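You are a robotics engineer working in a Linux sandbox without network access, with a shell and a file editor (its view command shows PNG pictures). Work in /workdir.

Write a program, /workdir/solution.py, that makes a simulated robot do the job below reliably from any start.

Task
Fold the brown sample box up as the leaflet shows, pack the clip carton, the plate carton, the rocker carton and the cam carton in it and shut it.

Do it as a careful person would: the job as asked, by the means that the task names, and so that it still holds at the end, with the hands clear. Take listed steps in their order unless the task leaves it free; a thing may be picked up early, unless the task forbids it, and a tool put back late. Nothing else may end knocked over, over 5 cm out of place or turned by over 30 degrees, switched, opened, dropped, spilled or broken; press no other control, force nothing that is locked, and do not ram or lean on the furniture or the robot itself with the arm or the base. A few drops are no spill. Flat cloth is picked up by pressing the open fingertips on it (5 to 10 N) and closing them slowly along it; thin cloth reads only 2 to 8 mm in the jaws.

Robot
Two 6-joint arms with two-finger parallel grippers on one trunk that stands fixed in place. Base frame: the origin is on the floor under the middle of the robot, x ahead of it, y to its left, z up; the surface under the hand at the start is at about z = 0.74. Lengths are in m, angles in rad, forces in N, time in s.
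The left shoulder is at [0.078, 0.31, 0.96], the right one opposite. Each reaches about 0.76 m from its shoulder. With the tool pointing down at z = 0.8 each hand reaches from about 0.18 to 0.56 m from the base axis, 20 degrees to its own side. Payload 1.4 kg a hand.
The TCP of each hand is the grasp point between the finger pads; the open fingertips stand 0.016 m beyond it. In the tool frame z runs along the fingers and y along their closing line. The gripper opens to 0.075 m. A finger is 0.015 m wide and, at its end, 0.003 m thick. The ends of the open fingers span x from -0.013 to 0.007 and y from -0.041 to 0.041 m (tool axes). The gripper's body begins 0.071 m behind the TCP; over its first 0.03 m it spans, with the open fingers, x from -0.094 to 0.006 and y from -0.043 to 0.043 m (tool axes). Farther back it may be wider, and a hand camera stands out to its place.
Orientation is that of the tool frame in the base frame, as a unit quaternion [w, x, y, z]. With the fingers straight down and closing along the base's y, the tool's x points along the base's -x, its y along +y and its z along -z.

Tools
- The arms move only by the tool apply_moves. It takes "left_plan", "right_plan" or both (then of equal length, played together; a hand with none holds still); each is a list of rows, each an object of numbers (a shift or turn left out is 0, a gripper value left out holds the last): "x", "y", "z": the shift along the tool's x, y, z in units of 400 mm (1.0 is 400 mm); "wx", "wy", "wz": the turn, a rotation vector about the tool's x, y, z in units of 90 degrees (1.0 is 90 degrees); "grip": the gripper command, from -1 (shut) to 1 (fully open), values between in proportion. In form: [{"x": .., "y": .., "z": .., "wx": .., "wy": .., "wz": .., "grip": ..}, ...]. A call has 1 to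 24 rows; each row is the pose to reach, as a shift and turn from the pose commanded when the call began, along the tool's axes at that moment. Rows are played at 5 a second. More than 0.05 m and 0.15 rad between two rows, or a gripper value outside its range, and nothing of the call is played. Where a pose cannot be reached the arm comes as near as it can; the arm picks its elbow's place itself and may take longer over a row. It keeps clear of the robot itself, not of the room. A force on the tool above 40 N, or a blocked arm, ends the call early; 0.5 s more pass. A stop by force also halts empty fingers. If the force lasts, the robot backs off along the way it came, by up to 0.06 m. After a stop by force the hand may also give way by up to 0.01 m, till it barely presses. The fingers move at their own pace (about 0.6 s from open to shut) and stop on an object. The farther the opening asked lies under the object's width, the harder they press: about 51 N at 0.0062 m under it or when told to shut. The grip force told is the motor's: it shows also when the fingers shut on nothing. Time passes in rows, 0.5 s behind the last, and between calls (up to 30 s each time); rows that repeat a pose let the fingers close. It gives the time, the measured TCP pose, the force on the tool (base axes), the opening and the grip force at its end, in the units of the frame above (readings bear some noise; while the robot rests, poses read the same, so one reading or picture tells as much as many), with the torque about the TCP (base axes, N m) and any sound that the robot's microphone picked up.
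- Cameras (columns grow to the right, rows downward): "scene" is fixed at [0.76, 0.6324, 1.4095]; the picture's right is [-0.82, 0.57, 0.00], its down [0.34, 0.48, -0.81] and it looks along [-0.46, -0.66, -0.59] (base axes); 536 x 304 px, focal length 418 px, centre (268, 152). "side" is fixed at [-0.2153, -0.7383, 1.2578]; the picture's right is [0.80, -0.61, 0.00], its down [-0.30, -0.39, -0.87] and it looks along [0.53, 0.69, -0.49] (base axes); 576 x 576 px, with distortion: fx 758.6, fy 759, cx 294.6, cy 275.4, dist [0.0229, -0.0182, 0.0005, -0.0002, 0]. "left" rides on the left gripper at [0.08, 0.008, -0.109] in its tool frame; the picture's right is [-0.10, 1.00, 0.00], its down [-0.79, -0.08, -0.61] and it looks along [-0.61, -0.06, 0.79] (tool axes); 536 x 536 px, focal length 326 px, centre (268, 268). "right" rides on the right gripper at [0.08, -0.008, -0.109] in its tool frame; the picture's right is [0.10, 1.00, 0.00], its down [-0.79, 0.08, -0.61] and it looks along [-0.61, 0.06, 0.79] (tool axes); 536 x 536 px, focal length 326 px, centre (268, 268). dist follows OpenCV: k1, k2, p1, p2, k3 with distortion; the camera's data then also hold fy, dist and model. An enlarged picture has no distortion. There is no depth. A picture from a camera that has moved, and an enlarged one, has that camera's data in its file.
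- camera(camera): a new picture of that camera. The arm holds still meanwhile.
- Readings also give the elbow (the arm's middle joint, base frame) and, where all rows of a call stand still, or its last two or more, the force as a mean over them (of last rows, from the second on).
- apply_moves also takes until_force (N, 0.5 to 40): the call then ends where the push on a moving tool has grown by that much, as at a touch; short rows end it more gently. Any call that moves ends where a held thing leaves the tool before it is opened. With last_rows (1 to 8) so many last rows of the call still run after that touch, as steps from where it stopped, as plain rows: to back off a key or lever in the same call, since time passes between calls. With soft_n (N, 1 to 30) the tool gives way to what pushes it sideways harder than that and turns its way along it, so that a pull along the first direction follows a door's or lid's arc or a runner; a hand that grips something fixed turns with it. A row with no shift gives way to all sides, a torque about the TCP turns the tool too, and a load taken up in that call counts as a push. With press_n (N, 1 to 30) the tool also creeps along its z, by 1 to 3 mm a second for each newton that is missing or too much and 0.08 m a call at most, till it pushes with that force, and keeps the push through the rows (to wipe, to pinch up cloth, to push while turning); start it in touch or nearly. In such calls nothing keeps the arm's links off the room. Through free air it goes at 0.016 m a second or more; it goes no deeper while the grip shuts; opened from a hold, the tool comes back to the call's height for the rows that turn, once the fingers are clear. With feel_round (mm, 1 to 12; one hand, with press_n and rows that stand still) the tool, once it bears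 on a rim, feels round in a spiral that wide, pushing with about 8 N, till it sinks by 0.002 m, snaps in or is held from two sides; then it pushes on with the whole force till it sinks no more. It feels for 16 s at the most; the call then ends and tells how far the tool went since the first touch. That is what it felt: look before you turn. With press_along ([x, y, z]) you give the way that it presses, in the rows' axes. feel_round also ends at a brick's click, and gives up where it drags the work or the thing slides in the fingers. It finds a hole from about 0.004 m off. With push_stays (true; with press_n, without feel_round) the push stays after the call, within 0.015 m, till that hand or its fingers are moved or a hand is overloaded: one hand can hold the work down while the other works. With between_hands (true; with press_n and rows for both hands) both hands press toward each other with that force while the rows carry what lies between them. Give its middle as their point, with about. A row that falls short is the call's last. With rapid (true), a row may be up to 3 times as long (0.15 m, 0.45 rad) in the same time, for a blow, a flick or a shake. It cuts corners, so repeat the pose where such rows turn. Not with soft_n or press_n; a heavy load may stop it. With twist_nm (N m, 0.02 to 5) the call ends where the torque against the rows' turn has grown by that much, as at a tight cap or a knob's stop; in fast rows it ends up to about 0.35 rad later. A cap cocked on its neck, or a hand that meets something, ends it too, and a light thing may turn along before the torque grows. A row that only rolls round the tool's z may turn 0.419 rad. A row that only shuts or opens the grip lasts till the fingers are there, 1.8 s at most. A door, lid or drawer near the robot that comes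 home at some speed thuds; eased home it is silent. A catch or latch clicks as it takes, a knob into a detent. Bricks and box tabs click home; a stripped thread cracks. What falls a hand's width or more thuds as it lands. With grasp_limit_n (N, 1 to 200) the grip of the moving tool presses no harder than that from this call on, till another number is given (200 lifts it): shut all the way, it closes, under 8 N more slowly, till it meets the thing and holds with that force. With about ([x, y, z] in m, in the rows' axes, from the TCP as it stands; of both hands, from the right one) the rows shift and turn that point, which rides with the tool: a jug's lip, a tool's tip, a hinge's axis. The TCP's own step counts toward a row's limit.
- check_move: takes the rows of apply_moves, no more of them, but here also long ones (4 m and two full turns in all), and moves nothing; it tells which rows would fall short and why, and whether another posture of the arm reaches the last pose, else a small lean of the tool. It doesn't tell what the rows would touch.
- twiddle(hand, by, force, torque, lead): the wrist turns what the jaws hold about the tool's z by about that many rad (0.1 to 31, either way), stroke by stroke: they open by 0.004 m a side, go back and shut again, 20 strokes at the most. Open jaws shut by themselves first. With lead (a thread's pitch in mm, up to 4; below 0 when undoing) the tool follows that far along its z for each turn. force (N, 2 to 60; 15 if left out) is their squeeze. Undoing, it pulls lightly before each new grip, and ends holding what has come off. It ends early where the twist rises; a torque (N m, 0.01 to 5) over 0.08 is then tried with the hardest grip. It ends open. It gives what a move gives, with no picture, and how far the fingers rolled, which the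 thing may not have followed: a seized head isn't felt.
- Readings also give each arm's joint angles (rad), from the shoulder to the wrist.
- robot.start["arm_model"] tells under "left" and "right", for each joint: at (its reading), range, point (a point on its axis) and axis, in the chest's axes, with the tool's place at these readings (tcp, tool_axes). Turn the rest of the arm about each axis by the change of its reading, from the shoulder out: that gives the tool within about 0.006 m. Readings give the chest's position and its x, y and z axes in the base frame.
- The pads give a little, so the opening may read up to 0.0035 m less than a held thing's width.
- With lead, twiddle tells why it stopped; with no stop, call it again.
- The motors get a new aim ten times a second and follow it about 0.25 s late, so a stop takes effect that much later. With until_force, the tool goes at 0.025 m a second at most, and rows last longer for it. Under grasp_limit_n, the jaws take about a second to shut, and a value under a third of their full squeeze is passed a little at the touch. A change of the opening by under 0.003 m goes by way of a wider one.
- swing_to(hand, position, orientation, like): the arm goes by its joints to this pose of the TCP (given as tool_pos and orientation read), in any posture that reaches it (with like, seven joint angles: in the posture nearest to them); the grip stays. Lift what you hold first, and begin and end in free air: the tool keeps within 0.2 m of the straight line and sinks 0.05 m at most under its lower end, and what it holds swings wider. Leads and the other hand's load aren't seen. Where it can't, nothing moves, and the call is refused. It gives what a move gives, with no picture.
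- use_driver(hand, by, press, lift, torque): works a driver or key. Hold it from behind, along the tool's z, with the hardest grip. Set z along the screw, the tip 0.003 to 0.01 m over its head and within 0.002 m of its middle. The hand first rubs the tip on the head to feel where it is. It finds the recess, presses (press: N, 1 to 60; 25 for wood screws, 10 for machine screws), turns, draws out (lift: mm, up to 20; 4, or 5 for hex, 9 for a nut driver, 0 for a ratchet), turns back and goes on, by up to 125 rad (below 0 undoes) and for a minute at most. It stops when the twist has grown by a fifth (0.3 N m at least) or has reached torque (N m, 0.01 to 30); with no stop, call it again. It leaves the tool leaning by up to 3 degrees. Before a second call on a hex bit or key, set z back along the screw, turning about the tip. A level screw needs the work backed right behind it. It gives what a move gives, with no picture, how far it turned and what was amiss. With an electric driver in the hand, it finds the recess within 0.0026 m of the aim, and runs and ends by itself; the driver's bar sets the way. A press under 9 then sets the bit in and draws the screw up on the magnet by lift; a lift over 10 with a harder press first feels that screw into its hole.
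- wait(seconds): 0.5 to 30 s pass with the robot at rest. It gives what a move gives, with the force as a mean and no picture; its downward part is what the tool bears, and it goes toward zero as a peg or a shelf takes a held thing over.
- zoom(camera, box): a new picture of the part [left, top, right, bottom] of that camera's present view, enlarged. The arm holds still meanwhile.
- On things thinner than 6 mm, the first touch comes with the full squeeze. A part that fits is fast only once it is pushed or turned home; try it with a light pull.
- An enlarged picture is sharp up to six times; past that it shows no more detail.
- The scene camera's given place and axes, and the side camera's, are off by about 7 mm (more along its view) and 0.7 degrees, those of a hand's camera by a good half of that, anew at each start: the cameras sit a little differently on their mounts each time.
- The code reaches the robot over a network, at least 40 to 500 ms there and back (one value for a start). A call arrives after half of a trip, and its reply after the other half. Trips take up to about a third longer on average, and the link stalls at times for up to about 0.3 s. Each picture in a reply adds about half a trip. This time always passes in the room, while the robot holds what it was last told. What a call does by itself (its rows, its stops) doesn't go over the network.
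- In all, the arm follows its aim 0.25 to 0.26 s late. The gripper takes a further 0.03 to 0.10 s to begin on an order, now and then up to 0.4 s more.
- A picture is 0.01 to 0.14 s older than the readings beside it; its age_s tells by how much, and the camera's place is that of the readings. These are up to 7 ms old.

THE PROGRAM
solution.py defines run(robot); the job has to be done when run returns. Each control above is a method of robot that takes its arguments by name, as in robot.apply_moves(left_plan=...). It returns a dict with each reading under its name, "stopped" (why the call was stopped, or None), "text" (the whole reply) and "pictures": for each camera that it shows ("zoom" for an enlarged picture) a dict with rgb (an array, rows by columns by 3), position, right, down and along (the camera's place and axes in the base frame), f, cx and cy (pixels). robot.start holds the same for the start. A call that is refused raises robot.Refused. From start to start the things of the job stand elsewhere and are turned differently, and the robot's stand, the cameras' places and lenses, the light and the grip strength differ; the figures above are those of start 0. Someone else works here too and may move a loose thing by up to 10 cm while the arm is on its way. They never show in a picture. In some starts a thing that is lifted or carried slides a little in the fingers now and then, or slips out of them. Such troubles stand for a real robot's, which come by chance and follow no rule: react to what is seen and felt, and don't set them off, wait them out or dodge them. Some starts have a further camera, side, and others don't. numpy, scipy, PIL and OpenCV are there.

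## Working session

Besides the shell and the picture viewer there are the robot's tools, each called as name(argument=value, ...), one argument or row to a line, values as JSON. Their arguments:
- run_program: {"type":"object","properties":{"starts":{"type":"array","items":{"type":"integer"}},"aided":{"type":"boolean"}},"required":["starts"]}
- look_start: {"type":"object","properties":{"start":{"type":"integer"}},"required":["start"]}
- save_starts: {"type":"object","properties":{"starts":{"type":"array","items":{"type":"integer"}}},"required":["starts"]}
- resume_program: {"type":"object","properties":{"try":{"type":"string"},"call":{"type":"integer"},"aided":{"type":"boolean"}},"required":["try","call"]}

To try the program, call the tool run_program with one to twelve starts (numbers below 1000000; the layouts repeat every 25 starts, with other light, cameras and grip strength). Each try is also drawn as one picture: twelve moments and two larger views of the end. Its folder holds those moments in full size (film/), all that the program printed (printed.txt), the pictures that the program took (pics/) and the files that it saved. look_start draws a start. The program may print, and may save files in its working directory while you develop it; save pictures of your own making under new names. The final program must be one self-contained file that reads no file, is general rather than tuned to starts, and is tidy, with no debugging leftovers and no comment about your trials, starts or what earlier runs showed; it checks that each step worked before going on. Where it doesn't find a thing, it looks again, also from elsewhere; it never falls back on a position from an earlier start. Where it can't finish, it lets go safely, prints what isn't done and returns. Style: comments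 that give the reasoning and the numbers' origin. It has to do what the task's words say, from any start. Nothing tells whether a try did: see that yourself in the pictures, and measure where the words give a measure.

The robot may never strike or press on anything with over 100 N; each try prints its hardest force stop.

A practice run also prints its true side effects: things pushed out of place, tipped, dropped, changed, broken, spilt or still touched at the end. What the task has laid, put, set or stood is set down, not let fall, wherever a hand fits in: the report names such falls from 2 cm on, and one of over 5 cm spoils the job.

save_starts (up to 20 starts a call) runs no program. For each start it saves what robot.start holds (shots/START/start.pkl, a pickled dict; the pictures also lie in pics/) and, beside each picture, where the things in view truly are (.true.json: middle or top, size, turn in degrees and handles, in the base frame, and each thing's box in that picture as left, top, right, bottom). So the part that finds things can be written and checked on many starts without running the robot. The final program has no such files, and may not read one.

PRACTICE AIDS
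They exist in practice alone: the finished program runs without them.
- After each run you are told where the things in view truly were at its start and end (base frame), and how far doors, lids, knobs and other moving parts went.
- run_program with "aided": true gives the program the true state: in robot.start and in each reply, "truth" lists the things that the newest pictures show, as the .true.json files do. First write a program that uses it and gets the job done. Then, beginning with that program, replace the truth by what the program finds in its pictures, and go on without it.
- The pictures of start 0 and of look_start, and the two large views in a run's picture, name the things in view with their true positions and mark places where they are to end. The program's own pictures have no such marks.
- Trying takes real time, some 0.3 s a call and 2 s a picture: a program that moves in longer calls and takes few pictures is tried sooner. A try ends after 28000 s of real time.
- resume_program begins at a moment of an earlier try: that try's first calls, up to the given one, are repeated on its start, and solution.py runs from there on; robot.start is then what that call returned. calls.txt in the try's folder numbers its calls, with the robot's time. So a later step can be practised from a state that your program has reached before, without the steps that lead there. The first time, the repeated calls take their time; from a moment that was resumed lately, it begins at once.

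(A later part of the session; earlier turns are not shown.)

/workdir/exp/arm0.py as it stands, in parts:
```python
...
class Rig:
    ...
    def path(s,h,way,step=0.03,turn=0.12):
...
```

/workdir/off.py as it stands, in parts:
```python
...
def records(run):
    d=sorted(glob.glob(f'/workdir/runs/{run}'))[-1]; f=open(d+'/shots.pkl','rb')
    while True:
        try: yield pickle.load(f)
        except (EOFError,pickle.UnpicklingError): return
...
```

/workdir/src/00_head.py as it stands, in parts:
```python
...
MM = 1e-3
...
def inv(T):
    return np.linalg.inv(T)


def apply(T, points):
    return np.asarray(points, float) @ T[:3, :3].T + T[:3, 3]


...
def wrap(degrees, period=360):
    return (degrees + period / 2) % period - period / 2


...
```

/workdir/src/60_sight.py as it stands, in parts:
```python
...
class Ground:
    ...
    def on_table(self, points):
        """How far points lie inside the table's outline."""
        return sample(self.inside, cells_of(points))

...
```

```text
truly, parts that move: brown sample box front wall turns from 90 (shut) to 0 (open) degrees: -0 at the start, -0.3 to 93.3 on the way, 89.4 at the end; brown sample box wall top turns from 90 (shut) to 0 (open) degrees: -0 at the start, -0.1 to 96.9 on the way, 93.3 at the end; brown sample box left side turns from 90 (shut) to 0 (open) degrees: 0 at the start, 0 to 107.8 on the way, 89.6 at the end; brown sample box right side turns from 90 (shut) to 0 (open) degrees: 0 at the start, 0 to 111.8 on the way, 89.6 at the end; brown sample box left front ear turns from 90 (shut) to 0 (open) degrees: -0 at the start, -0 to 163.4 on the way, 89.6 at the end; brown sample box inner wall turns from 90 (shut) to 0 (open) degrees: 0 at the start, -0.7 to 105.9 on the way, 85.8 at the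 end; brown sample box right front ear turns from 90 (shut) to 0 (open) degrees: -0 at the start, -0.9 to 164.3 on the way, 89.6 at the end; brown sample box back wall turns from 90 (shut) to 0 (open) degrees: -0 at the start, -0.6 to 87.4 on the way, 87.4 at the end
The box is folded, packed and shut.

start 470: the program ran to its end; ended at 2722 s after 1681 calls; force stops 5, the hardest at 40 N; side effects: none; picture: runs/095_start470/film.png
truly, at the start (base frame, m): brown sample box middle [0.289, -0.036, 0.741], turned 135.0 degrees; clip carton middle [0.666, 0.061, 0.75], turned -11.0 degrees; brown sample box inside top [0.288, -0.037, 0.743], turned 135.0 degrees; plate carton middle [0.533, 0.108, 0.75], turned -151.0 degrees; rocker carton middle [0.631, 0.185, 0.75], turned 161.0 degrees; cam carton middle [0.449, 0.168, 0.75], turned 164.0 degrees; brown sample box left side middle [0.359, -0.106, 0.741], turned to 0.0 degrees (shut 90.0, open 0.0); brown sample box left back ear middle [0.289, -0.175, 0.741], turned to 0.0 degrees (shut 90.0, open 0.0); brown sample box back wall middle [0.219, -0.106, 0.741], turned to -0.0 degrees (shut 90.0, open 0.0); brown sample box left front ear middle [0.431, -0.034, 0.741], turned to -0.0 degrees (shut 90.0, open 0.0); brown sample box front wall middle [0.36, 0.035, 0.741], turned to -0.0 degrees (shut 90.0, open 0.0); brown sample box right front ear middle [0.292, 0.106, 0.741], turned to -0.0 degrees (shut 90.0, open 0.0); brown sample box inner wall middle [0.396, 0.071, 0.741], turned to 0.0 degrees (shut 90.0, open 0.0); brown sample box wall top middle [0.378, 0.053, 0.741], turned to -0.0 degrees (shut 90.0, open 0.0); brown sample box right side middle [0.219, 0.035, 0.741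], turned to -0.0 degrees (shut 90.0, open 0.0); brown sample box left lid wing middle [0.213, -0.237, 0.741], turned to 0.0 degrees (shut 90.0, open 0.0)
truly, at the end (base frame, m): brown sample box middle [0.321, 0.023, 0.741], turned 174.0 degrees; clip carton middle [0.309, 0.007, 0.77], turned 85.0 degrees; brown sample box inside top [0.321, 0.021, 0.743], turned 174.0 degrees; plate carton middle [0.344, -0.016, 0.753], turned 173.0 degrees; rocker carton middle [0.296, 0.05, 0.753], turned 176.0 degrees; cam carton middle [0.353, 0.041, 0.753], turned 175.0 degrees; leaflet middle [0.54, -0.238, 0.873], turned -136.0 degrees; brown sample box lid middle [0.312, -0.072, 0.848], turned to 46.1 degrees (shut 90.0, open 0.0); brown sample box wall top middle [0.329, 0.096, 0.787], turned to 88.2 degrees (shut 90.0, open 0.0); brown sample box lid flap middle [0.314, -0.046, 0.922], turned to 70.9 degrees (shut 90.0, open 0.0); brown sample box front wall middle [0.329, 0.1, 0.764], turned to 89.4 degrees (shut 90.0, open 0.0); brown sample box left lid wing middle [0.385, -0.062, 0.848], turned to 91.7 degrees (shut 90.0, open 0.0); brown sample box right front ear middle [0.281, 0.101, 0.764], turned to 89.6 degrees (shut 90.0, open 0.0); brown sample box inner wall middle [0.328, 0.092, 0.765], turned to 90.9 degrees (shut 90.0, open 0.0); brown sample box left front ear middle [0.376, 0.091, 0.763], turned to 89.6 degrees (shut 90.0, open 0.0); brown sample box right lid wing middle [0.242, -0.048, 0.848], turned to 89.5 degrees (shut 90.0, open 0.0)
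truly, parts that move: brown sample box left side turns from 90 (shut) to 0 (open) degrees: 0 at the start, 0 to 114.9 on the way, 91.4 at the end; brown sample box left back ear turns from 90 (shut) to 0 (open) degrees: 0 at the start, -4.6 to 172 on the way, 89.4 at the end; brown sample box back wall turns from 90 (shut) to 0 (open) degrees: -0 at the start, -0.4 to 87.7 on the way, 51 at the end; brown sample box left front ear turns from 90 (shut) to 0 (open) degrees: -0 at the start, -4.4 to 156.9 on the way, 89.6 at the end; brown sample box front wall turns from 90 (shut) to 0 (open) degrees: -0 at the start, -0.2 to 93.1 on the way, 89.4 at the end; brown sample box right front ear turns from 90 (shut) to 0 (open) degrees: -0 at the start, -2.2 to 166.7 on the way, 89.6 at the end; brown sample box inner wall turns from 90 (shut) to 0 (open) degrees: 0 at the start, -0.1 to 115.9 on the way, 90.9 at the end; brown sample box wall top turns from 90 (shut) to 0 (open) degrees: -0 at the start, -0.1 to 90.2 on the way, 88.2 at the end
Setback at the cam carton: stopped (right hand): the held thing left the tool; the commanded pose is now the measured one
Setback at the right lid wing: stopped in row 2 (right hand): the force on the tool passed its limit at 40 N (the readings are from after the stop); the commanded pose is now the measured one
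Setback at the right lid wing: stopped in row 2 (right hand): the force on the tool passed its limit at 40 N (the readings are from after the stop); the commanded pose is now the measured one
Setback at the right lid wing: stopped in row 3 (right hand): the force on the tool passed its limit at 40 N (the readings are from after the stop); the commanded pose is now the measured one
Setback at the right lid wing: stopped in row 4 (right hand): the force on the tool passed its limit at 40 N (the readings are from after the stop); the commanded pose is now the measured one
Setback at the left lid wing: stopped in row 2 (right hand): the force on the tool passed its limit at 40 N (the readings are from after the stop); the commanded pose is now the measured one
Setback at the rocker carton: the fingers did not get to their place (lower)
Setback: not found: clip carton
Setback: not found: clip carton
Setback: not found: clip carton
Setback: not found: clip carton
Setback: not found: clip carton
Setback: not found: clip carton
Not done: the clip carton is not packed; the lid is not folded home

start 471: the program ran to its end; ended at 1758 s after 1030 calls; force stops 0; side effects: none; picture: runs/095_start471/film.png
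truly, at the start (base frame, m): brown sample box middle [0.385, -0.226, 0.741], turned -164.0 degrees; clip carton middle [0.357, 0.204, 0.75], turned 143.0 degrees; brown sample box inside top [0.386, -0.228, 0.743], turned -164.0 degrees; plate carton middle [0.367, 0.078, 0.75], turned 55.0 degrees; rocker carton middle [0.68, 0.02, 0.75], turned -153.0 degrees; cam carton middle [0.472, 0.021, 0.75], turned 135.0 degrees; cap nut middle [0.365, 0.41, 0.748], turned -90.0 degrees; brown sample box right side middle [0.29, -0.253, 0.741], turned to 0.0 degrees (shut 90.0, open 0.0); lamp lens middle [0.43, 0.41, 0.746], turned -90.0 degrees; brown sample box front wall middle [0.358, -0.13, 0.741], turned to -0.0 degrees (shut 90.0, open 0.0); module grid middle [0.37, 0.58, 0.744], turned -89.0 degrees; brown sample box back wall middle [0.412, -0.321, 0.741], turned to -0.0 degrees (shut 90.0, open 0.0); brown sample box wall top middle [0.351, -0.106, 0.741], turned to 0.0 degrees (shut 90.0, open 0.0); brown sample box right front ear middle [0.262, -0.155, 0.741], turned to -0.0 degrees (shut 90.0, open 0.0); brown sample box left side middle [0.48, -0.199, 0.741], turned to 0.0 degrees (shut 90.0, open 0.0); cap nut middle [0.365, 0.35, 0.748], turned -90.0 degrees
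truly, at the end (base frame, m): brown sample box middle [0.354, -0.028, 0.741], turned -173.0 degrees; clip carton middle [0.375, 0.001, 0.753], turned -173.0 degrees; brown sample box inside top [0.355, -0.03, 0.743], turned -173.0 degrees; plate carton middle [0.385, -0.054, 0.753], turned -173.0 degrees; rocker carton middle [0.327, -0.064, 0.753], turned -173.0 degrees; cam carton middle [0.318, -0.006, 0.753], turned -174.0 degrees; cap nut middle [0.365, 0.35, 0.748], turned -90.0 degrees; cap nut middle [0.365, 0.41, 0.748], turned -90.0 degrees; dimmer knob middle [0.43, 0.35, 0.747], turned -90.0 degrees; lamp lens middle [0.43, 0.41, 0.746], turned -90.0 degrees; rocker middle [0.505, 0.359, 0.747], turned -94.0 degrees; rocker middle [0.505, 0.415, 0.747], turned -87.0 degrees; rocker middle [0.505, 0.303, 0.747], turned -84.0 degrees; module grid middle [0.37, 0.58, 0.744], turned -89.0 degrees; brown sample box right back ear middle [0.312, -0.107, 0.764], turned to 89.7 degrees (shut 90.0, open 0.0); brown sample box back wall middle [0.364, -0.105, 0.764], turned to 87.3 degrees (shut 90.0, open 0.0)
truly, parts that move: brown sample box right side turns from 90 (shut) to 0 (open) degrees: 0 at the start, 0 to 112.8 on the way, 89.4 at the end; brown sample box front wall turns from 90 (shut) to 0 (open) degrees: -0 at the start, -0.1 to 93.5 on the way, 89.3 at the end; brown sample box back wall turns from 90 (shut) to 0 (open) degrees: -0 at the start, -0.4 to 87.3 on the way, 87.3 at the end; brown sample box wall top turns from 90 (shut) to 0 (open) degrees: 0 at the start, 0 to 90.7 on the way, 89 at the end; brown sample box right front ear turns from 90 (shut) to 0 (open) degrees: -0 at the start, -0 to 157.8 on the way, 89.6 at the end; brown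 sample box left side turns from 90 (shut) to 0 (open) degrees: 0 at the start, 0 to 108.7 on the way, 89.4 at the end; brown sample box left back ear turns from 90 (shut) to 0 (open) degrees: 0 at the start, 0 to 172 on the way, 89.5 at the end; brown sample box left front ear turns from 90 (shut) to 0 (open) degrees: -0 at the start, -0 to 169.9 on the way, 89.6 at the end
Setback at the clip carton: the clip carton is not in the jaws
The box is folded, packed and shut.

start 472: the program ran to its end; ended at 2309 s after 1290 calls; force stops 1, the hardest at 40 N; side effects: none; picture: runs/095_start472/film.png
truly, at the start (base frame, m): brown sample box middle [0.259, -0.196, 0.741], turned 143.0 degrees; clip carton middle [0.58, 0.009, 0.75], turned 39.0 degrees; brown sample box inside top [0.258, -0.197, 0.743], turned 143.0 degrees; plate carton middle [0.534, 0.145, 0.75], turned 163.0 degrees; rocker carton middle [0.461, 0.028, 0.75], turned -7.0 degrees; cam carton middle [0.389, 0.122, 0.75], turned 11.0 degrees; leaflet middle [0.476, -0.288, 0.873], turned -131.0 degrees; brown sample box left front ear middle [0.399, -0.173, 0.741], turned to -0.0 degrees (shut 90.0, open 0.0); brown sample box left side middle [0.339, -0.255, 0.741], turned to 0.0 degrees (shut 90.0, open 0.0); brown sample box front wall middle [0.318, -0.116, 0.741], turned to -0.0 degrees (shut 90.0, open 0.0); brown sample box wall top middle [0.334, -0.095, 0.741], turned to -0.0 degrees (shut 90.0, open 0.0); brown sample box inner wall middle [0.349, -0.075, 0.741], turned to 0.0 degrees (shut 90.0, open 0.0); brown sample box left back ear middle [0.28, -0.334, 0.741], turned to 0.0 degrees (shut 90.0, open 0.0); brown sample box right front ear middle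 [0.24, -0.055, 0.741], turned to -0.0 degrees (shut 90.0, open 0.0); brown sample box back wall middle [0.2, -0.275, 0.741], turned to -0.0 degrees (shut 90.0, open 0.0); brown sample box right side middle [0.18, -0.137, 0.741], turned to 0.0 degrees (shut 90.0, open 0.0)
truly, at the end (base frame, m): brown sample box middle [0.355, 0.005, 0.741], turned 179.0 degrees; clip carton middle [0.383, -0.035, 0.753], turned -4.0 degrees; brown sample box inside top [0.355, 0.003, 0.743], turned 179.0 degrees; plate carton middle [0.326, -0.026, 0.753], turned 178.0 degrees; rocker carton middle [0.329, 0.027, 0.753], turned -3.0 degrees; cam carton middle [0.385, 0.029, 0.753], turned -2.0 degrees; leaflet middle [0.488, -0.307, 0.873], turned -128.0 degrees; brown sample box wall top middle [0.357, 0.078, 0.786], turned to 90.9 degrees (shut 90.0, open 0.0); cap nut middle [0.576, 0.272, 0.748], turned -135.0 degrees; brown sample box back wall middle [0.353, -0.073, 0.764], turned to 87.4 degrees (shut 90.0, open 0.0); brown sample box front wall middle [0.357, 0.082, 0.764], turned to 89.3 degrees (shut 90.0, open 0.0); brown sample box right front ear middle [0.309, 0.079, 0.764], turned to 89.6 degrees (shut 90.0, open 0.0); brown sample box right back ear middle [0.302, -0.067, 0.764], turned to 89.4 degrees (shut 90.0, open 0.0); brown sample box inner wall middle [0.357, 0.074, 0.764], turned to 88.2 degrees (shut 90.0, open 0.0); brown sample box lid flap middle [0.357, 0.07, 0.766], turned to 86.0 degrees (shut 90.0, open 0.0); brown sample box left back ear middle [0.405, -0.07, 0.764], turned to 89.4 degrees (shut 90.0, open 0.0)
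truly, parts that move: brown sample box left front ear turns from 90 (shut) to 0 (open) degrees: -0 at the start, -0 to 167.3 on the way, 89.6 at the end; brown sample box left side turns from 90 (shut) to 0 (open) degrees: 0 at the start, 0 to 104.7 on the way, 89.3 at the end; brown sample box front wall turns from 90 (shut) to 0 (open) degrees: -0 at the start, -0.2 to 96.5 on the way, 89.3 at the end; brown sample box wall top turns from 90 (shut) to 0 (open) degrees: -0 at the start, -0.2 to 96.4 on the way, 90.9 at the end; brown sample box inner wall turns from 90 (shut) to 0 (open) degrees: 0 at the start, -0.5 to 110.1 on the way, 88.2 at the end; brown sample box left back ear turns from 90 (shut) to 0 (open) degrees: 0 at the start, 0 to 172 on the way, 89.4 at the end; brown sample box right front ear turns from 90 (shut) to 0 (open) degrees: -0 at the start, -0.4 to 165.9 on the way, 89.6 at the end; brown sample box back wall turns from 90 (shut) to 0 (open) degrees: -0 at the start, -0.3 to 87.4 on the way, 87.4 at the end
Setback at the front wall: stopped in row 6 (left hand): the force on the tool passed its limit at 40 N (the readings are from after the stop); the commanded pose is now the measured one
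Setback at the plate carton: the fingers did not get to their place (lower)
The box is folded, packed and shut.

start 473: the program ran to its end; ended at 1704 s after 1119 calls; force stops 0; side effects: none; picture: runs/095_start473/film.png
truly, at the start (base frame, m): brown sample box middle [0.364, -0.167, 0.741], turned 155.0 degrees; clip carton middle [0.591, 0.182, 0.75], turned -170.0 degrees; brown sample box inside top [0.363, -0.169, 0.743], turned 155.0 degrees; plate carton middle [0.33, 0.15, 0.75], turned -35.0 degrees; rocker carton middle [0.427, 0.077, 0.75], turned 82.0 degrees; cam carton middle [0.351, 0.243, 0.75], turned -81.0 degrees; brown sample box right side middle [0.274, -0.125, 0.741], turned to 0.0 degrees (shut 90.0, open 0.0); brown sample box right front ear middle [0.318, -0.033, 0.741], turned to -0.0 degrees (shut 90.0, open 0.0); brown sample box front wall middle [0.406, -0.078, 0.741], turned to -0.0 degrees (shut 90.0, open 0.0); brown sample box right back ear middle [0.233, -0.214, 0.741], turned to 0.0 degrees (shut 90.0, open 0.0); brown sample box wall top middle [0.417, -0.054, 0.741], turned to -0.0 degrees (shut 90.0, open 0.0); brown sample box inner wall middle [0.428, -0.031, 0.741], turned to 0.0 degrees (shut 90.0, open 0.0); brown sample box back wall middle [0.322, -0.257, 0.741], turned to -0.0 degrees (shut 90.0, open 0.0); brown sample box left side middle [0.454, -0.21, 0.741], turned to -0.0 degrees (shut 90.0, open 0.0); brown sample box left front ear middle [0.497, -0.118, 0.741], turned to -0.0 degrees (shut 90.0, open 0.0); brown sample box right lid wing middle [0.2, -0.307, 0.741], turned to 0.0 degrees (shut 90.0, open 0.0)
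truly, at the end (base frame, m): brown sample box middle [0.373, -0.111, 0.741], turned -170.0 degrees; clip carton middle [0.354, -0.144, 0.753], turned -171.0 degrees; brown sample box inside top [0.373, -0.112, 0.743], turned -170.0 degrees; plate carton middle [0.403, -0.08, 0.753], turned 10.0 degrees; rocker carton middle [0.408, -0.143, 0.753], turned 9.0 degrees; cam carton middle [0.339, -0.092, 0.753], turned -170.0 degrees; cap nut middle [0.315, 0.4, 0.748], turned -90.0 degrees; dimmer knob middle [0.38, 0.4, 0.747], turned -90.0 degrees; rocker middle [0.455, 0.353, 0.747], turned -84.0 degrees; rocker middle [0.455, 0.409, 0.747], turned -94.0 degrees; brown sample box right back ear middle [0.336, -0.192, 0.764], turned to 89.5 degrees (shut 90.0, open 0.0); rocker middle [0.455, 0.465, 0.747], turned -87.0 degrees; brown sample box back wall middle [0.387, -0.187, 0.764], turned to 87.4 degrees (shut 90.0, open 0.0); brown sample box left back ear middle [0.436, -0.174, 0.764], turned to 89.5 degrees (shut 90.0, open 0.0); brown sample box right lid wing middle [0.303, -0.128, 0.767], turned to 90.9 degrees (shut 90.0, open 0.0); brown sample box lid middle [0.374, -0.118, 0.784], turned to 94.8 degrees (shut 90.0, open 0.0)
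truly, parts that move: brown sample box right side turns from 90 (shut) to 0 (open) degrees: 0 at the start, 0 to 114.5 on the way, 89.5 at the end; brown sample box right front ear turns from 90 (shut) to 0 (open) degrees: -0 at the start, -3.3 to 156.4 on the way, 89.6 at the end; brown sample box front wall turns from 90 (shut) to 0 (open) degrees: -0 at the start, -0.1 to 91.8 on the way, 89.3 at the end; brown sample box right back ear turns from 90 (shut) to 0 (open) degrees: 0 at the start, -3.6 to 172 on the way, 89.5 at the end; brown sample box wall top turns from 90 (shut) to 0 (open) degrees: -0 at the start, -0.1 to 90.9 on the way, 89.3 at the end; brown sample box inner wall turns from 90 (shut) to 0 (open) degrees: 0 at the start, -0.1 to 114.1 on the way, 89.8 at the end; brown sample box back wall turns from 90 (shut) to 0 (open) degrees: -0 at the start, -0.3 to 87.4 on the way, 87.4 at the end; brown sample box left side turns from 90 (shut) to 0 (open) degrees: -0 at the start, -0 to 112 on the way, 89.5 at the end
Setback: the views of the blank disagree; it may have been moved
Setback at the front wall: the fingers did not get to their place (over)
Setback at the plate carton: the plate carton is not in the jaws
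Setback at the clip carton: the fingers did not get to their place (lower)
The box is folded, packed and shut.
```

```bash
cd /workdir && for d in runs/095_*; do echo $d $(grep -c click $d/log.txt); grep -h -E "Roll|^ +(ra|ov) w|    close:|SETBACK (raise|over|tuck|held|shut|push|approach|eased)|click" $d/log.txt | cut -c1-75 | head -14; done
```

```text
runs/095_start462 1
#501 Roll front wall l16 cam -160 lean 51>127 x-49 | cam -137 lean 32>-60 x
      ra w79 t17 i23 along 25 off 4 tips 76,77 135,33 F 3,1 sq0 H18 
      ov w95 t39 i34 along 22 off 0 tips 47,56 88,28 F 3,7 sq0 H17 
    close: err 1,4,22 gap 37/37 sq 1 F -9,7,27 {wall top: 45, Lfront ear: 1
    close: err 0,3,20 gap 37/37 sq 1 F -10,6,28 {Rside: 80} 
    close: err 1,4,19 gap 39/37 sq 2 F -9,5,24 {inner wall: 37, Lside: 82, 
  SETBACK shut stopped in row 3 (Lhand): the force on the tool passed its l
#544 Roll front wall l9 cam -161 lean 47>130 x-49 | cam -136 lean 18>-60 x3
      ra w78 t38 i26 along 30 off 1 tips 59,71 118,25 F 2,1 sq0 H18 
      ov w88 t47 i39 along 33 off 1 tips 41,56 83,26 F 2,2 sq0 H17 
    close: err -4,6,-6 gap 37/37 sq 0 F 2,-1,2 {inner wall: 56, wall top: 8
  NOTE heard: click, click
  SETBACK eased stopped in row 1 (Rhand): the arm was blocked; the commande
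runs/095_start463 1
#434 Roll front wall l12 cam -160 lean 51>127 x-49 | cam -137 lean 32>-60 x
      ra w77 t24 i14 along 32 off 1 tips 73,82 133,38 F 3,0 sq0 H18 
      ov w93 t45 i20 along 26 off -1 tips 45,60 86,32 F 4,6 sq1 H16 
    close: err 2,3,21 gap 38/37 sq 1 F -4,5,15 {wall top: 41, inner wall: 4
    close: err 2,3,18 gap 38/37 sq 1 F -4,4,15 {} 
    close: err 4,4,15 gap 38/37 sq 1 F -3,3,12 {front wall: 91, inner wall:
  NOTE heard: click, click
runs/095_start464 1
#467 Roll front wall l14 cam -160 lean 51>127 x-49 | cam -140 lean 32>-90 x
      ra w79 t24 i8 along 26 off 0 tips 75,77 133,34 F 3,2 sq0 H17 
      ov w94 t52 i13 along 23 off -2 tips 45,57 86,29 F 2,3 sq0 H16 
    close: err 0,3,20 gap 40/37 sq 2 F -8,8,23 {inner wall: 18} 
    close: err 0,2,17 gap 36/37 sq 1 F -7,5,18 {Rside: 85, front wall: 92, 
    close: err 1,3,10 gap 38/37 sq 1 F -4,2,16 {Rside: 92, wall top: 82, Ls
  NOTE heard: click, click
runs/095_start465 1
#574 Roll front wall l13 cam -160 lean 51>127 x-49 | cam -137 lean 32>-60 x
      ra w82 t14 i23 along 25 off 6 tips 74,78 134,34 F 3,-1 sq0 H16 box 0,
      ov w95 t35 i34 along 21 off 1 tips 48,58 91,30 F 2,5 sq0 H16 box 0,3,
    close: err 2,5,23 gap 36/37 sq 1 F -9,6,26 {wall top: 46, inner wall: 3
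    close: err 3,4,22 gap 37/37 sq 1 F -8,5,22 {wall top: 48, inner wall: 3
    close: err 4,7,17 gap 38/37 sq 1 F -5,3,18 {wall top: 43, inner wall: 5
  NOTE heard: click, click
runs/095_start466 1
#527 Roll front wall l12 cam -160 lean 51>127 x-49 | cam -179 lean 18>-60 x
      ra w81 t24 i7 along 24 off 1 tips 74,76 132,32 F 2,0 sq0 H18 
      ov w94 t53 i12 along 19 off -2 tips 48,55 90,28 F 4,4 sq0 H18 
    close: err 0,6,20 gap 39/37 sq 1 F -5,5,21 {Rfront ear: 118, wall top: 
    close: err 0,6,18 gap 40/37 sq 1 F -8,3,21 {inner wall: 16, Lfront ear:
    close: err 1,6,13 gap 39/37 sq 2 F -4,1,16 {Rside: 90, Rfront ear: 117,
  SETBACK held the front wall is not in the jaws
#579 Roll front wall l12 cam -161 lean 47>130 x-49 | cam -179 lean 18>-60 x
      ra w74 t71 i6 along 33 off -1 tips 54,64 113,19 F 2,1 sq0 H17 
      ov w83 t74 i10 along 34 off -2 tips 41,55 83,26 F -2,3 sq1 H18 
    close: err -3,-4,8 gap 44/37 sq 7 F -2,0,13 {Rside: 91, Rfront ear: 110
  NOTE heard: click, click
runs/095_start467 1
#530 Roll front wall l15 cam -160 lean 51>127 x-49 | cam -140 lean 32>-90 x
      ra w79 t28 i8 along 27 off 3 tips 74,78 134,34 F 2,-1 sq0 H17 
      ov w95 t50 i12 along 21 off -1 tips 48,58 88,30 F 2,6 sq0 H17 
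    close: err -1,5,21 gap 41/37 sq 1 F -6,8,23 {Lfront ear: 118, Rfront ea
    close: err 0,3,20 gap 37/37 sq 1 F -8,4,17 {inner wall: 17} 
    close: err 1,5,19 gap 37/37 sq 1 F -4,2,16 {Lside: 83, wall top: 66, in
  SETBACK held the front wall is not in the jaws
#579 Roll front wall l15 cam -162 lean 47>130 x-49 | cam -140 lean 32>-90 x
      ra w67 t64 i24 along 37 off 1 tips 56,65 116,21 F 0,2 sq0 H17 box -1,
      ov w82 t62 i30 along 36 off -1 tips 42,53 85,24 F -1,2 sq1 H16 box -1
    close: err -3,0,6 gap 41/37 sq 12 F 1,0,8 {Lside: 92, Rside: 89, front 
  NOTE heard: click, click
runs/095_start468 1
#507 Roll front wall l14 cam -160 lean 51>127 x-49 | cam -137 lean 32>-60 x
      ra w76 t27 i9 along 27 off -0 tips 76,77 134,34 F 3,-1 sq0 H18 
      ov w93 t47 i14 along 24 off -3 tips 45,59 87,31 F 1,5 sq1 H18 
    close: err 1,2,15 gap 38/37 sq 1 F -6,5,20 {Lside: 85, inner wall: 32, 
    close: err 2,2,11 gap 38/37 sq 1 F -1,0,8 {front wall: 91, wall top: 65
  NOTE heard: click, click
runs/095_start469 1
#524 Roll front wall l9 cam -160 lean 51>127 x-21 | cam -137 lean 32>-60 x6
      ra w73 t29 i8 along 29 off -2 tips 76,78 135,35 F 2,1 sq0 H17 
      ov w93 t43 i12 along 25 off -6 tips 45,59 87,31 F 1,6 sq1 H16 
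    close: err 0,-1,13 gap 38/37 sq 1 F -4,4,17 {Lside: 85, Rside: 85, inne
    close: err 0,7,-3 gap 39/37 sq 2 F 1,-1,5 {wall top: 97, Lside: 90, Rsi
  NOTE heard: click, click
runs/095_start470 1
#534 Roll front wall l12 cam -160 lean 51>127 x-49 | cam -179 lean 18>-60 x
      ra w76 t23 i13 along 29 off -0 tips 76,78 134,35 F 2,0 sq0 H17 
      ov w93 t46 i18 along 24 off -2 tips 46,58 88,30 F 2,6 sq1 H17 
    close: err 0,3,16 gap 38/37 sq 1 F -8,2,18 {Lside: 83, inner wall: 44, 
    close: err -2,8,-7 gap 37/37 sq 1 F 5,-2,0 {Lside: 88, Lfront ear: 89, 
  NOTE heard: click, click
runs/095_start471 1
#510 Roll front wall l8 cam -160 lean 51>127 x-49 | cam -136 lean 18>-60 x3
      ra w76 t24 i14 along 32 off 1 tips 74,82 132,38 F 2,0 sq0 H18 
      ov w93 t40 i21 along 26 off -3 tips 44,60 85,31 F 4,6 sq1 H18 
    close: err 2,0,19 gap 39/37 sq 0 F -3,4,14 {wall top: 40, inner wall: 4
    close: err 3,1,14 gap 39/37 sq 1 F -3,4,12 {inner wall: 53} 
    close: err -1,15,-11 gap 39/37 sq 1 F 0,1,5 {front wall: 88, wall top: 
  NOTE heard: click, click
runs/095_start472 1
#622 Roll front wall l12 cam -160 lean 51>127 x-49 | cam -179 lean 18>-60 x
      ra w81 t27 i8 along 25 off 4 tips 73,77 134,32 F 4,-1 sq0 H15 
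      ov w96 t56 i12 along 19 off 1 tips 47,55 89,27 F 3,4 sq0 H16 
    close: err 1,5,23 gap 39/37 sq 1 F -8,5,24 {Lfront ear: 127, wall top: 
    close: err 1,4,21 gap 39/37 sq 1 F -9,5,24 {wall top: 65, Rside: 80} 
    close: err 2,6,21 gap 42/37 sq 4 F -5,7,22 {Lside: 82, wall top: 68, Rs
  SETBACK shut stopped in row 6 (Lhand): the force on the tool passed its l
#664 Roll front wall l12 cam -162 lean 45>131 x-49 | cam -137 lean 32>-60 x
      ra w76 t58 i4 along 31 off 0 tips 60,72 119,27 F 1,0 sq0 H15 box -3,-
      ov w92 t67 i8 along 29 off -0 tips 41,56 82,27 F 0,6 sq1 H15 box -3,-
    close: err -2,-3,10 gap 39/37 sq 8 F -4,3,15 {Lside: 92, wall top: 84, 
  NOTE heard: click, click
runs/095_start473 1
#497 Roll front wall l8 cam -160 lean 51>127 x-21 | cam -137 lean 32>-60 x6
      ra w7 t39 i9 along 26 off -73 tips 80,75 140,33 F 3,0 sq1 H17 box -1,
      ov w9 t42 i10 along -12 off -50 tips 76,28 121,5 F 5,2 sq2 H17 box -1
  SETBACK over the fingers did not get to their place (over)
#523 Roll front wall l6 cam -169 lean 46>111 x-45 | cam 173 lean 43>-120 x1
      ra w72 t40 i9 along 32 off 1 tips 72,78 132,35 F 5,1 sq0 H16 
      ov w92 t46 i17 along 30 off -2 tips 42,62 83,33 F 3,6 sq1 H15 
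    close: err 1,12,-13 gap 38/37 sq 1 F -2,3,3 {Rside: 89, Rfront ear: 90,
  NOTE heard: click, click
```

```bash
cd /workdir && grep -n -E "^#|SETBACK|=>|WORK|REPLAN" runs/095_start470/log.txt | cut -c1-170 | tail -48
```

```text
321:#779 Pinch Llid wing r7 cam -91 lean 16>-82 x79 | 
329:  => 523,147,-28 {Lback ear: 92, Llid wing: 12} 
330:#797 Pinch Llid wing r9 cam -90 lean 16>-90 x76 | 
338:  => 522,149,-30 {Llid wing: 36, Rback ear: 90} TRUE {Llid wing: 30}
339:#815 Pinch Llid wing r22 cam -90 lean 8>-90 x70 | 
348:  => 522,149,-30 {front wall: 88, Llid wing: 64, Rback ear: 93} 
349:#833 Pinch Llid wing r26 cam -90 lean 8>-90 x58 | 
358:  => 524,149,-30 {Llid wing: 94} 
359:#852 Pinch lid flap l31 cam 179 lean 16>-172 x2 | 
367:  => 526,151,-29 {lid flap: 23, Lback ear: 95} 
368:#870 Pinch lid flap l30 cam 180 lean 16>-180 x2 | 
376:  => 526,153,-29 {lid flap: 49} 
377:#888 Pinch lid flap l16 cam 180 lean 16>-180 x2 | 
386:  => 526,153,-29 {lid flap: 70} 
387:#907 Shift box l47 cam -90 lean 3>-0 x-74 | to 500,60,-70
392:  => 502,62,-69 {Rlid wing: 96} 
393:#923 LiftLid back wall l12 cam -90 lean 0>-90 x-72 | cam -48 lean 32>-30 x32 
401:  => 507,59,-70 {front wall: 91, back wall: 21, Lside: 92, Rlid wing: 90} 
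402:#947 Carry clip l13 cam -124 lean 45>-124 x49 | to 465,77,-70
412:  => 469,72,113 {} 
413:#973 Carry rocker l22 cam -114 lean 30>-114 x-142 | to 485,18,-69
422:  SETBACK grip the fingers did not get to their place (lower)
425:  => 629,260,0 {Rback ear: 87} 
426:#1063 Carry rocker l24 cam -111 lean 30>-111 x-134 | to 512,107,-69
436:  => 506,114,-67 {} 
437:#1091 Carry plate l17 cam -114 lean 15>-114 x-212 | to 479,27,-69
447:  => 483,25,114 {} 
448:#1118 Carry cam r21 cam 160 lean 30>160 x395 | to 538,46,-69
459:  => 536,44,111 {} 
460:#1162 Nudge rocker l28 cam -90 lean 0>-180 x-76 | to 514,98,110
466:  => 517,96,113 {} 
467:#1193 Carry clip r3 cam 176 lean 45>-4 x1 | to 462,81,-68
468:  REPLAN
469:  => 461,70,22 {} 
470:#1198 Shift box r38 cam -89 lean 30>-93 x75 | to 320,0,0
475:  => 321,-4,0 {Lside: 95} 
476:#1234 Shut lid r12 cam 173 lean 28>-137 x-14 | cam 180 lean 55>90 x76 cam -60 lean 54>60 x74 
495:  => 326,8,-1 {back wall: 47, lid: 49, Lback ear: 91} TRUE {lid: 44}
496:#1302 Shut lid r13 cam 166 lean 48>-117 x1 | cam 155 lean 34>65 x79 cam -60 lean 54>60 x74 
515:  => 324,18,-3 {front wall: 94, Rside: 89, Rback ear: 90, Rlid wing: 87} 
516:#1368 Shut lid r9 cam 166 lean 48>-117 x1 | cam 155 lean 34>65 x79 cam -60 lean 54>60 x74 
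535:  => 322,27,-5 {Lback ear: 88, Llid wing: 97} TRUE {Llid wing: 92}
536:WORK not found: clip
538:WORK not found: clip
540:WORK not found: clip
542:WORK not found: clip
544:WORK not found: clip
546:WORK not found: clip
```

```bash
cd /workdir && sed -n 400,476p runs/095_start470/log.txt | cut -c1-150; cat t70.py | head -30; grep -B12 -A6 "#497" runs/095_start473/log.txt | cut -c1-150
```

```text
    look 2: [0.0, 0.0] [0.9 0.9 0.1] [(21, (0.3))]
  => 507,59,-70 {front wall: 91, back wall: 21, Lside: 92, Rlid wing: 90} 
#947 Carry clip l13 cam -124 lean 45>-124 x49 | to 465,77,-70
    above: err -3,0,-4 gap 62/62 sq 0 F 6,7,0 
    down: err 0,1,5 gap 62/62 sq 0 F -4,-4,1 
    grip: err 0,1,2 gap 41/42 sq 26 F 2,2,0 
    lift: err -2,-1,-9 gap 41/42 sq 23 F -1,0,-1 
    near: err -2,1,2 gap 41/42 sq 24 F 1,-1,1 
    lower: err -3,0,4 gap 41/42 sq 24 F -2,-2,4 
    open: err -1,1,4 gap 49/49 sq 0 F -1,-1,0 
    leave: err -2,-1,-5 gap 49/49 sq 0 F 0,2,-2 
    look 2: [0.0, 0.0] [0.5 0.5 0.1] []
  => 469,72,113 {} 
#973 Carry rocker l22 cam -114 lean 30>-114 x-142 | to 485,18,-69
    above: err -2,0,-5 gap 62/62 sq 0 F 2,4,0 
    down: err -1,2,4 gap 62/62 sq 0 F -3,-5,1 
    grip: err 0,1,1 gap 41/42 sq 26 F 0,-2,0 
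    lift: err -1,-1,-10 gap 41/42 sq 26 F 0,0,-1 
    near: err 0,-1,2 gap 41/42 sq 25 F 0,2,1 
    lower: err 11,1,17 gap 41/42 sq 26 F -2,-2,5 
    over: err -2,-2,-6 gap 41/42 sq 26 F -1,0,-2 
    grip: err -1,1,4 gap 41/42 sq 25 F 0,0,-1 
  SETBACK grip the fingers did not get to their place (lower)
  NOTE stopped in row 1 (Lhand): the force on the tool changed by as much as was asked; the commanded pose now lies on the rows line, as far along as 
    look 2: [0.0, 0.0] [0.5 0.6 0.1] []
  => 629,260,0 {Rback ear: 87} 
#1063 Carry rocker l24 cam -111 lean 30>-111 x-134 | to 512,107,-69
    above: err -3,1,-1 gap 62/62 sq 0 F 1,5,0 
    down: err -1,2,4 gap 62/62 sq 0 F -1,-2,1 
    grip: err -1,1,0 gap 41/42 sq 26 F -1,2,0 
    lift: err -3,-1,-8 gap 41/42 sq 26 F -2,-2,-2 
    near: err -2,0,2 gap 41/42 sq 26 F -2,-3,0 
    lower: err -4,-3,-2 gap 41/42 sq 25 F -1,0,2 
    open: err -1,1,1 gap 49/49 sq 0 F 0,-1,0 
    leave: err -1,0,-5 gap 49/49 sq 0 F -1,-1,-1 
    look 2: [0.0, 0.0] [0.7 0.7 0.1] []
  => 506,114,-67 {} 
#1091 Carry plate l17 cam -114 lean 15>-114 x-212 | to 479,27,-69
    above: err -2,1,0 gap 62/62 sq 0 F -2,-7,-1 
    down: err 1,1,4 gap 62/62 sq 0 F 1,4,1 
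    grip: err 0,0,0 gap 42/42 sq 21 F 0,-1,0 
    lift: err -1,-1,-7 gap 42/42 sq 21 F 1,4,-1 
    near: err 1,-2,2 gap 42/42 sq 21 F 2,0,1 
    lower: err 0,-3,0 gap 42/42 sq 21 F -2,-3,3 
    open: err 1,-1,0 gap 49/49 sq 0 F -1,-2,0 
    leave: err -1,-1,-6 gap 49/49 sq 0 F 3,2,-1 
    look 2: [0.0, 0.0] [1  0.9 0.1] []
  => 483,25,114 {} 
#1118 Carry cam r21 cam 160 lean 30>160 x395 | to 538,46,-69
    above: err 0,1,0 gap 74/74 sq 0 F 0,-1,2 
    down: err 0,1,1 gap 74/74 sq 0 F -1,0,1 
    grip: err 0,0,0 gap 53/54 sq 24 F -2,-1,1 
    lift: err -1,-1,-3 gap 53/54 sq 26 F 0,0,-1 
    near: err -2,0,3 gap 53/54 sq 25 F 0,1,2 
    lower: err -1,-6,-2 gap 53/54 sq 25 F 1,-1,2 
    open: err -1,-2,0 gap 60/61 sq 0 F 0,0,0 
    leave: err 0,-3,-9 gap 60/61 sq 0 F 3,-5,-1 
    look 2: [0.0, 0.0] [1.3 0.7 0.1] []
    look 3: [0.0, 0.0, 0.0] [0.6 0.6 0.1] []
  => 536,44,111 {} 
#1162 Nudge rocker l28 cam -90 lean 0>-180 x-76 | to 514,98,110
    down: err 0,2,4 gap 27/27 sq 0 F 0,-1,2 
    push: err -1,-1,-4 gap 30/30 sq 0 F 1,1,-1 
    push: err -1,-2,-5 gap 30/30 sq 0 F -3,-4,-1 
    leave: err -1,-1,-6 gap 30/30 sq 0 F -1,-1,-1 
    look 2: [0.0, 0.0] [0.8 0.8 0.1] []
  => 517,96,113 {} 
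#1193 Carry clip r3 cam 176 lean 45>-4 x1 | to 462,81,-68
  REPLAN
  => 461,70,22 {} 
#1198 Shift box r38 cam -89 lean 30>-93 x75 | to 320,0,0
    down: err 0,1,4 gap 24/24 sq 0 F 0,1,0 
    grip: err 0,1,2 gap 2/3 sq 28 F 1,-1,-1 
    leave: err -1,0,-5 gap 24/24 sq 0 F 0,0,-1 
    look 2: [0.04, 0.02] [0.8 0.8 0.1] []
  => 321,-4,0 {Lside: 95} 
#1234 Shut lid r12 cam 173 lean 28>-137 x-14 | cam 180 lean 55>90 x76 cam -60 lean 54>60 x74 
exec(open('off.py').read())
run=sys.argv[1]; calls=[int(a) for a in sys.argv[2:]]
ims=[]
for r in records(run):
    if r.get('call') in calls and 'pic' in r:
        im=r['pic']['rgb'][:380,:,::-1].copy(); cv2.putText(im,str(r['call']),(3,370),0,.8,(255,255,255),2); ims.append(im)
sheet(ims,min(len(ims),3),400 if len(ims)>3 else None)
    leave: err 0,0,1 gap 75/75 sq 0 F 1,-1,0 
    look 2: [0.0, 0.0] [0.5 0.5 0.1] [(6, (0.9))]
  => 382,-156,1 {wall top: 6, Lfront ear: 92} 
#480 Pinch inner wall r44 cam 180 lean 2>90 x0 | 
    near: err 2,1,4 gap 75/75 sq 0 F -4,-2,2 
    press: err 1,2,-4 gap 75/75 sq 0 F 0,0,20 
    grip: err 1,0,-5 gap 70/70 sq 16 F -3,2,20 
    lift: err 3,1,-8 gap 46/65 sq 4 F 2,4,16 
    open: err 3,9,-1 gap 74/75 sq 0 F 0,3,9 
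    leave: err 0,-2,0 gap 75/75 sq 0 F -4,-3,-1 
    look 2: [0.0, 0.0] [0.4 0.5 0.1] [(14, (1.0))]
  => 382,-171,1 {wall top: 14, Lback ear: 92} 
#497 Roll front wall l8 cam -160 lean 51>127 x-21 | cam -137 lean 32>-60 x6 cam -129 lean 27>-55 x66 
    down: err -2,0,1 gap 4/3 sq 0 F -1,0,2 
    raise: err 0,1,1 gap 73/75 sq 1 F -1,3,0 
      ra w7 t39 i9 along 26 off -73 tips 80,75 140,33 F 3,0 sq1 H17 box -1,-3,0
    over: err -1,36,-30 gap 50/50 sq 2 F -1,5,2 
      ov w9 t42 i10 along -12 off -50 tips 76,28 121,5 F 5,2 sq2 H17 box -1,-3,0
  SETBACK over the fingers did not get to their place (over)
```

```bash
cd /workdir && cat > t90.py <<'EOF'
from off import *
run=sys.argv[1]; lo,hi=map(int,sys.argv[2:4]); last={}
for r in records(run):
    if r['kind']=='shot' and lo<=r['call']<=hi:
        T=r['truth']; b=T['']; B=on_table(*b['centre'][:2],b['yaw']-180); s=''
        for n,t in T.items():
            if 'carton' in n and t['t']==r['t']:
                p=apply(inv(B),np.array(t['centre']))/MM; v=(*np.round(p).astype(int).tolist(),int(round(wrap(t['yaw']-b['yaw'],180))))
                if n not in last or max(abs(np.array(v)-last[n]))>1: s+=f' {n[:4]} {v}'; last[n]=np.array(v)
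        print(r['call'],r['cam'][0],r['tag'][:6],s,end=' | ' if not s else '\n')
EOF
python3 t90.py 095_start470 940 1240 | cut -c1-400
```

```text
943 r back w  clip (53, 155, 10, 59) plat (-219, 132, 10, 70) rock (-139, 182, 10, 70) cam  (394, -397, 10, 70)
947 l back w  | 951 l clip c  | 959 l clip c  clip (-32, -30, 80, 0)
967 l clip c  clip (-24, -28, 13, 0) plat (-217, 136, 10, 69) rock (-136, 184, 10, 69) cam  (387, -404, 10, 69)
970 r clip c  | 973 l clip c  | 977 l rocker  | 985 l rocker  rock (29, -35, 82, 0)
998 l rocker  clip (-8, -30, 30, -88) plat (-208, 137, 10, 69) rock (-128, 184, 10, 69) cam  (396, -403, 10, 69)
1001 r rocker  | 1004 l rocker  | 1007 l rocker  | 1011 r rocker  | 1014 r rocker  | 1017 r rocker  | 1021 l rocker  | 1024 r rocker  | 1027 l rocker  | 1030 r rocker  | 1033 l rocker  | 1036 l rocker  | 1040 r rocker  | 1044 r rocker  | 1047 l rocker  | 1050 r rocker  | 1053 l rocker  | 1056 r rocker  | 1059 l rocker  | 1063 r rocker  | 1068 l rocker  | 1076 l rocker  rock (-37, 26, 84, 1)
1084 r rocker  clip (-7, -32, 30, 86) rock (-39, 25, 13, 0)
1087 r rocker  | 1091 l rocker  | 1095 l plate   | 1103 l plate   plat (32, -34, 92, 0)
1110 l plate   clip (-10, -31, 30, 89) plat (28, -33, 13, -1)
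1114 r plate   | 1118 l plate   | 1124 r cam ca  | 1133 r cam ca  cam  (30, 29, 90, 1)
1140 r cam ca  clip (-10, -31, 30, -89) cam  (30, 24, 13, 0)
1143 r cam ca  | 1146 l cam ca  | 1149 l cam ca  | 1152 l cam ca  | 1156 r cam ca  | 1159 r cam ca  | 1162 r cam ca  | 1167 l rocker  | 1174 l rocker  plat (26, -33, 13, -1) rock (-28, 24, 13, 0)
1177 r rocker  | 1180 l rocker  | 1183 r rocker  | 1186 l rocker  | 1189 r rocker  | 1193 l rocker  | 1198 r clip c  | 1203 r box  | 1213 l box  | 1216 r box  | 1220 r box  | 1224 l box  | 1227 r box  | 1230 r box  | 1234 l box  | 1238 l lid  | 
```

```bash
cd /workdir && grep -n -B2 -A2 -E "SLOT|PACKING_SPACE" src/00_head.py src/20_box.py src/40_plan.py src/6*.py | cut -c1-190 | head -70; cat > t91.py <<'EOF'
from off import *
import glob,os
E=[]
for d in sorted(glob.glob('runs/095_*')+glob.glob('runs/081_*')):
    run=os.path.basename(d); first={}
    for r in records(run):
        if r['kind']=='shot' and '' in r['truth']:
            T=r['truth']; b=T['']; B=on_table(*b['centre'][:2],b['yaw']-180)
            for n,t in T.items():
                if 'carton' in n and t['t']==r['t'] and b['t']==r['t'] and n not in first:
                    p=apply(inv(B),np.array(t['centre']))/MM
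                    if max(abs(p[:2]))<60 and p[2]<16 and r['folds']['back wall']>12: first[n]=(*np.round(p[:2]).astype(int).tolist(),int(round(wrap(t['yaw']-b['yaw'],180))))
    print(run,*first.values()); E+=first.values()
E=np.array(E); print(abs(E[:,0]).mean(),abs(E[:,0]).std(),[(E[s*E[:,1]>0,1].mean(),E[s*E[:,1]>0,1].std()) for s in(1,-1)])
EOF
python3 t91.py
```

```text
src/20_box.py-113-
src/20_box.py-114-CARTON = np.array([54.0, 42.0, 20.0])
src/20_box.py:115:SLOTS = ((-32, -33), (32, -33), (32, 25), (-32, 25))  # they leave room for the fingers, the wings and the flap
src/20_box.py:116:SLOT_PLAY = (0.009, 0.011)  # how far off its slot a carton may lie while others are still to come
src/20_box.py:117:PACKING_SPACE = {"left side": 67, "right side": 67, "front wall": 58}  # beyond it, a wing or the flap would land on a carton
src/20_box.py-118-CARTON_CORNERS = slab(np.array([(1, 1), (1, -1), (-1, -1), (-1, 1)]) * CARTON[:2] / 2, 0, CARTON[2]).reshape(-1, 3)
src/20_box.py-119-# A carton that has been dropped may stand on its side or on its end.
--
src/65_scene.py-25-    def slots(self):
src/65_scene.py-26-        """A place in the box for each carton, so that those which are packed lie nearest to theirs."""
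src/65_scene.py:27:        packed, slots = self.packed, [pose(p=np.array((*slot, CARD)) * MM) for slot in SLOTS]
src/65_scene.py-28-        return min((dict(zip(CARTON_COLOURS, order)) for order in itertools.permutations(slots)),
src/65_scene.py-29-                   key=lambda places: sum(apart(places[name], carton)[0] for name, carton in packed.items()))
081_start437 (-31, -35, -1) (34, -33, 0) (-32, 25, 0) (35, 23, 0)
081_start438
081_start439 (-31, -32, 1) (28, 21, 0) (29, -31, -1)
081_start440 (42, 24, 0) (-35, 25, 0) (-32, -31, -1) (41, -33, 0)
081_start441 (-37, -32, 0) (37, -34, 0) (30, 27, -1) (-36, 26, 0)
081_start442 (-32, -31, 0) (28, 25, 1) (47, -31, 0) (-33, 26, -1)
081_start443 (-30, -32, -1) (35, -34, 0) (38, 25, 0) (-31, 22, 1)
081_start444 (-32, 23, -1) (26, -33, 0) (-37, -34, 0) (41, 25, 0)
081_start445 (-33, -30, -1) (30, -34, 0) (28, 25, 0) (-33, 22, 0)
081_start447 (-28, -43, 0) (24, 26, 0) (25, -32, 0) (-32, 24, 0)
081_start448 (-33, 28, 2) (31, 28, 0) (40, -34, 0) (-26, -28, 0)
081_start449 (-33, 24, 0) (-33, -35, 1) (27, 27, 1) (27, -30, -1)
095_start462 (-33, -30, 0) (30, -31, 0) (32, 27, 0) (-37, 29, 0)
095_start463 (31, 29, 0) (-32, 29, 1) (30, -28, 0) (-30, -38, 0)
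095_start464 (45, -35, 0) (-35, -29, 0) (30, 20, 0) (-35, 25, 0)
095_start465 (-30, -33, 0) (44, -34, 0) (31, 24, 0) (-25, 23, 0)
095_start466 (-37, -32, 0) (31, -37, 0) (30, 26, -1) (-35, 26, 0)
095_start467 (-31, 25, 0) (-36, -28, -1) (26, -32, -1) (37, 25, -1)
095_start468 (38, 24, 0) (-31, -33, 0) (35, -31, 0) (-30, 23, 0)
095_start469 (-29, -31, -1) (34, -30, 0) (-28, 24, 0) (29, 26, -1)
095_start470 (-24, -28, 0) (-39, 25, 0) (28, -33, -1) (30, 24, 0)
095_start471 (28, -30, 0) (24, 28, 0) (-34, 26, 0) (-31, -32, 0)
095_start472 (26, -32, 0) (26, 25, 0) (-31, 21, 0) (-29, -32, -1)
095_start473 (24, -34, 1) (32, 26, 1) (-33, 26, 1) (-25, -29, -1)
32.02197802197802 4.787754577004429 [(np.float64(25.044444444444444), np.float64(2.0758458041167547)), (np.float64(-32.26086956521739), np.float64(2.7539282821066284))]
```

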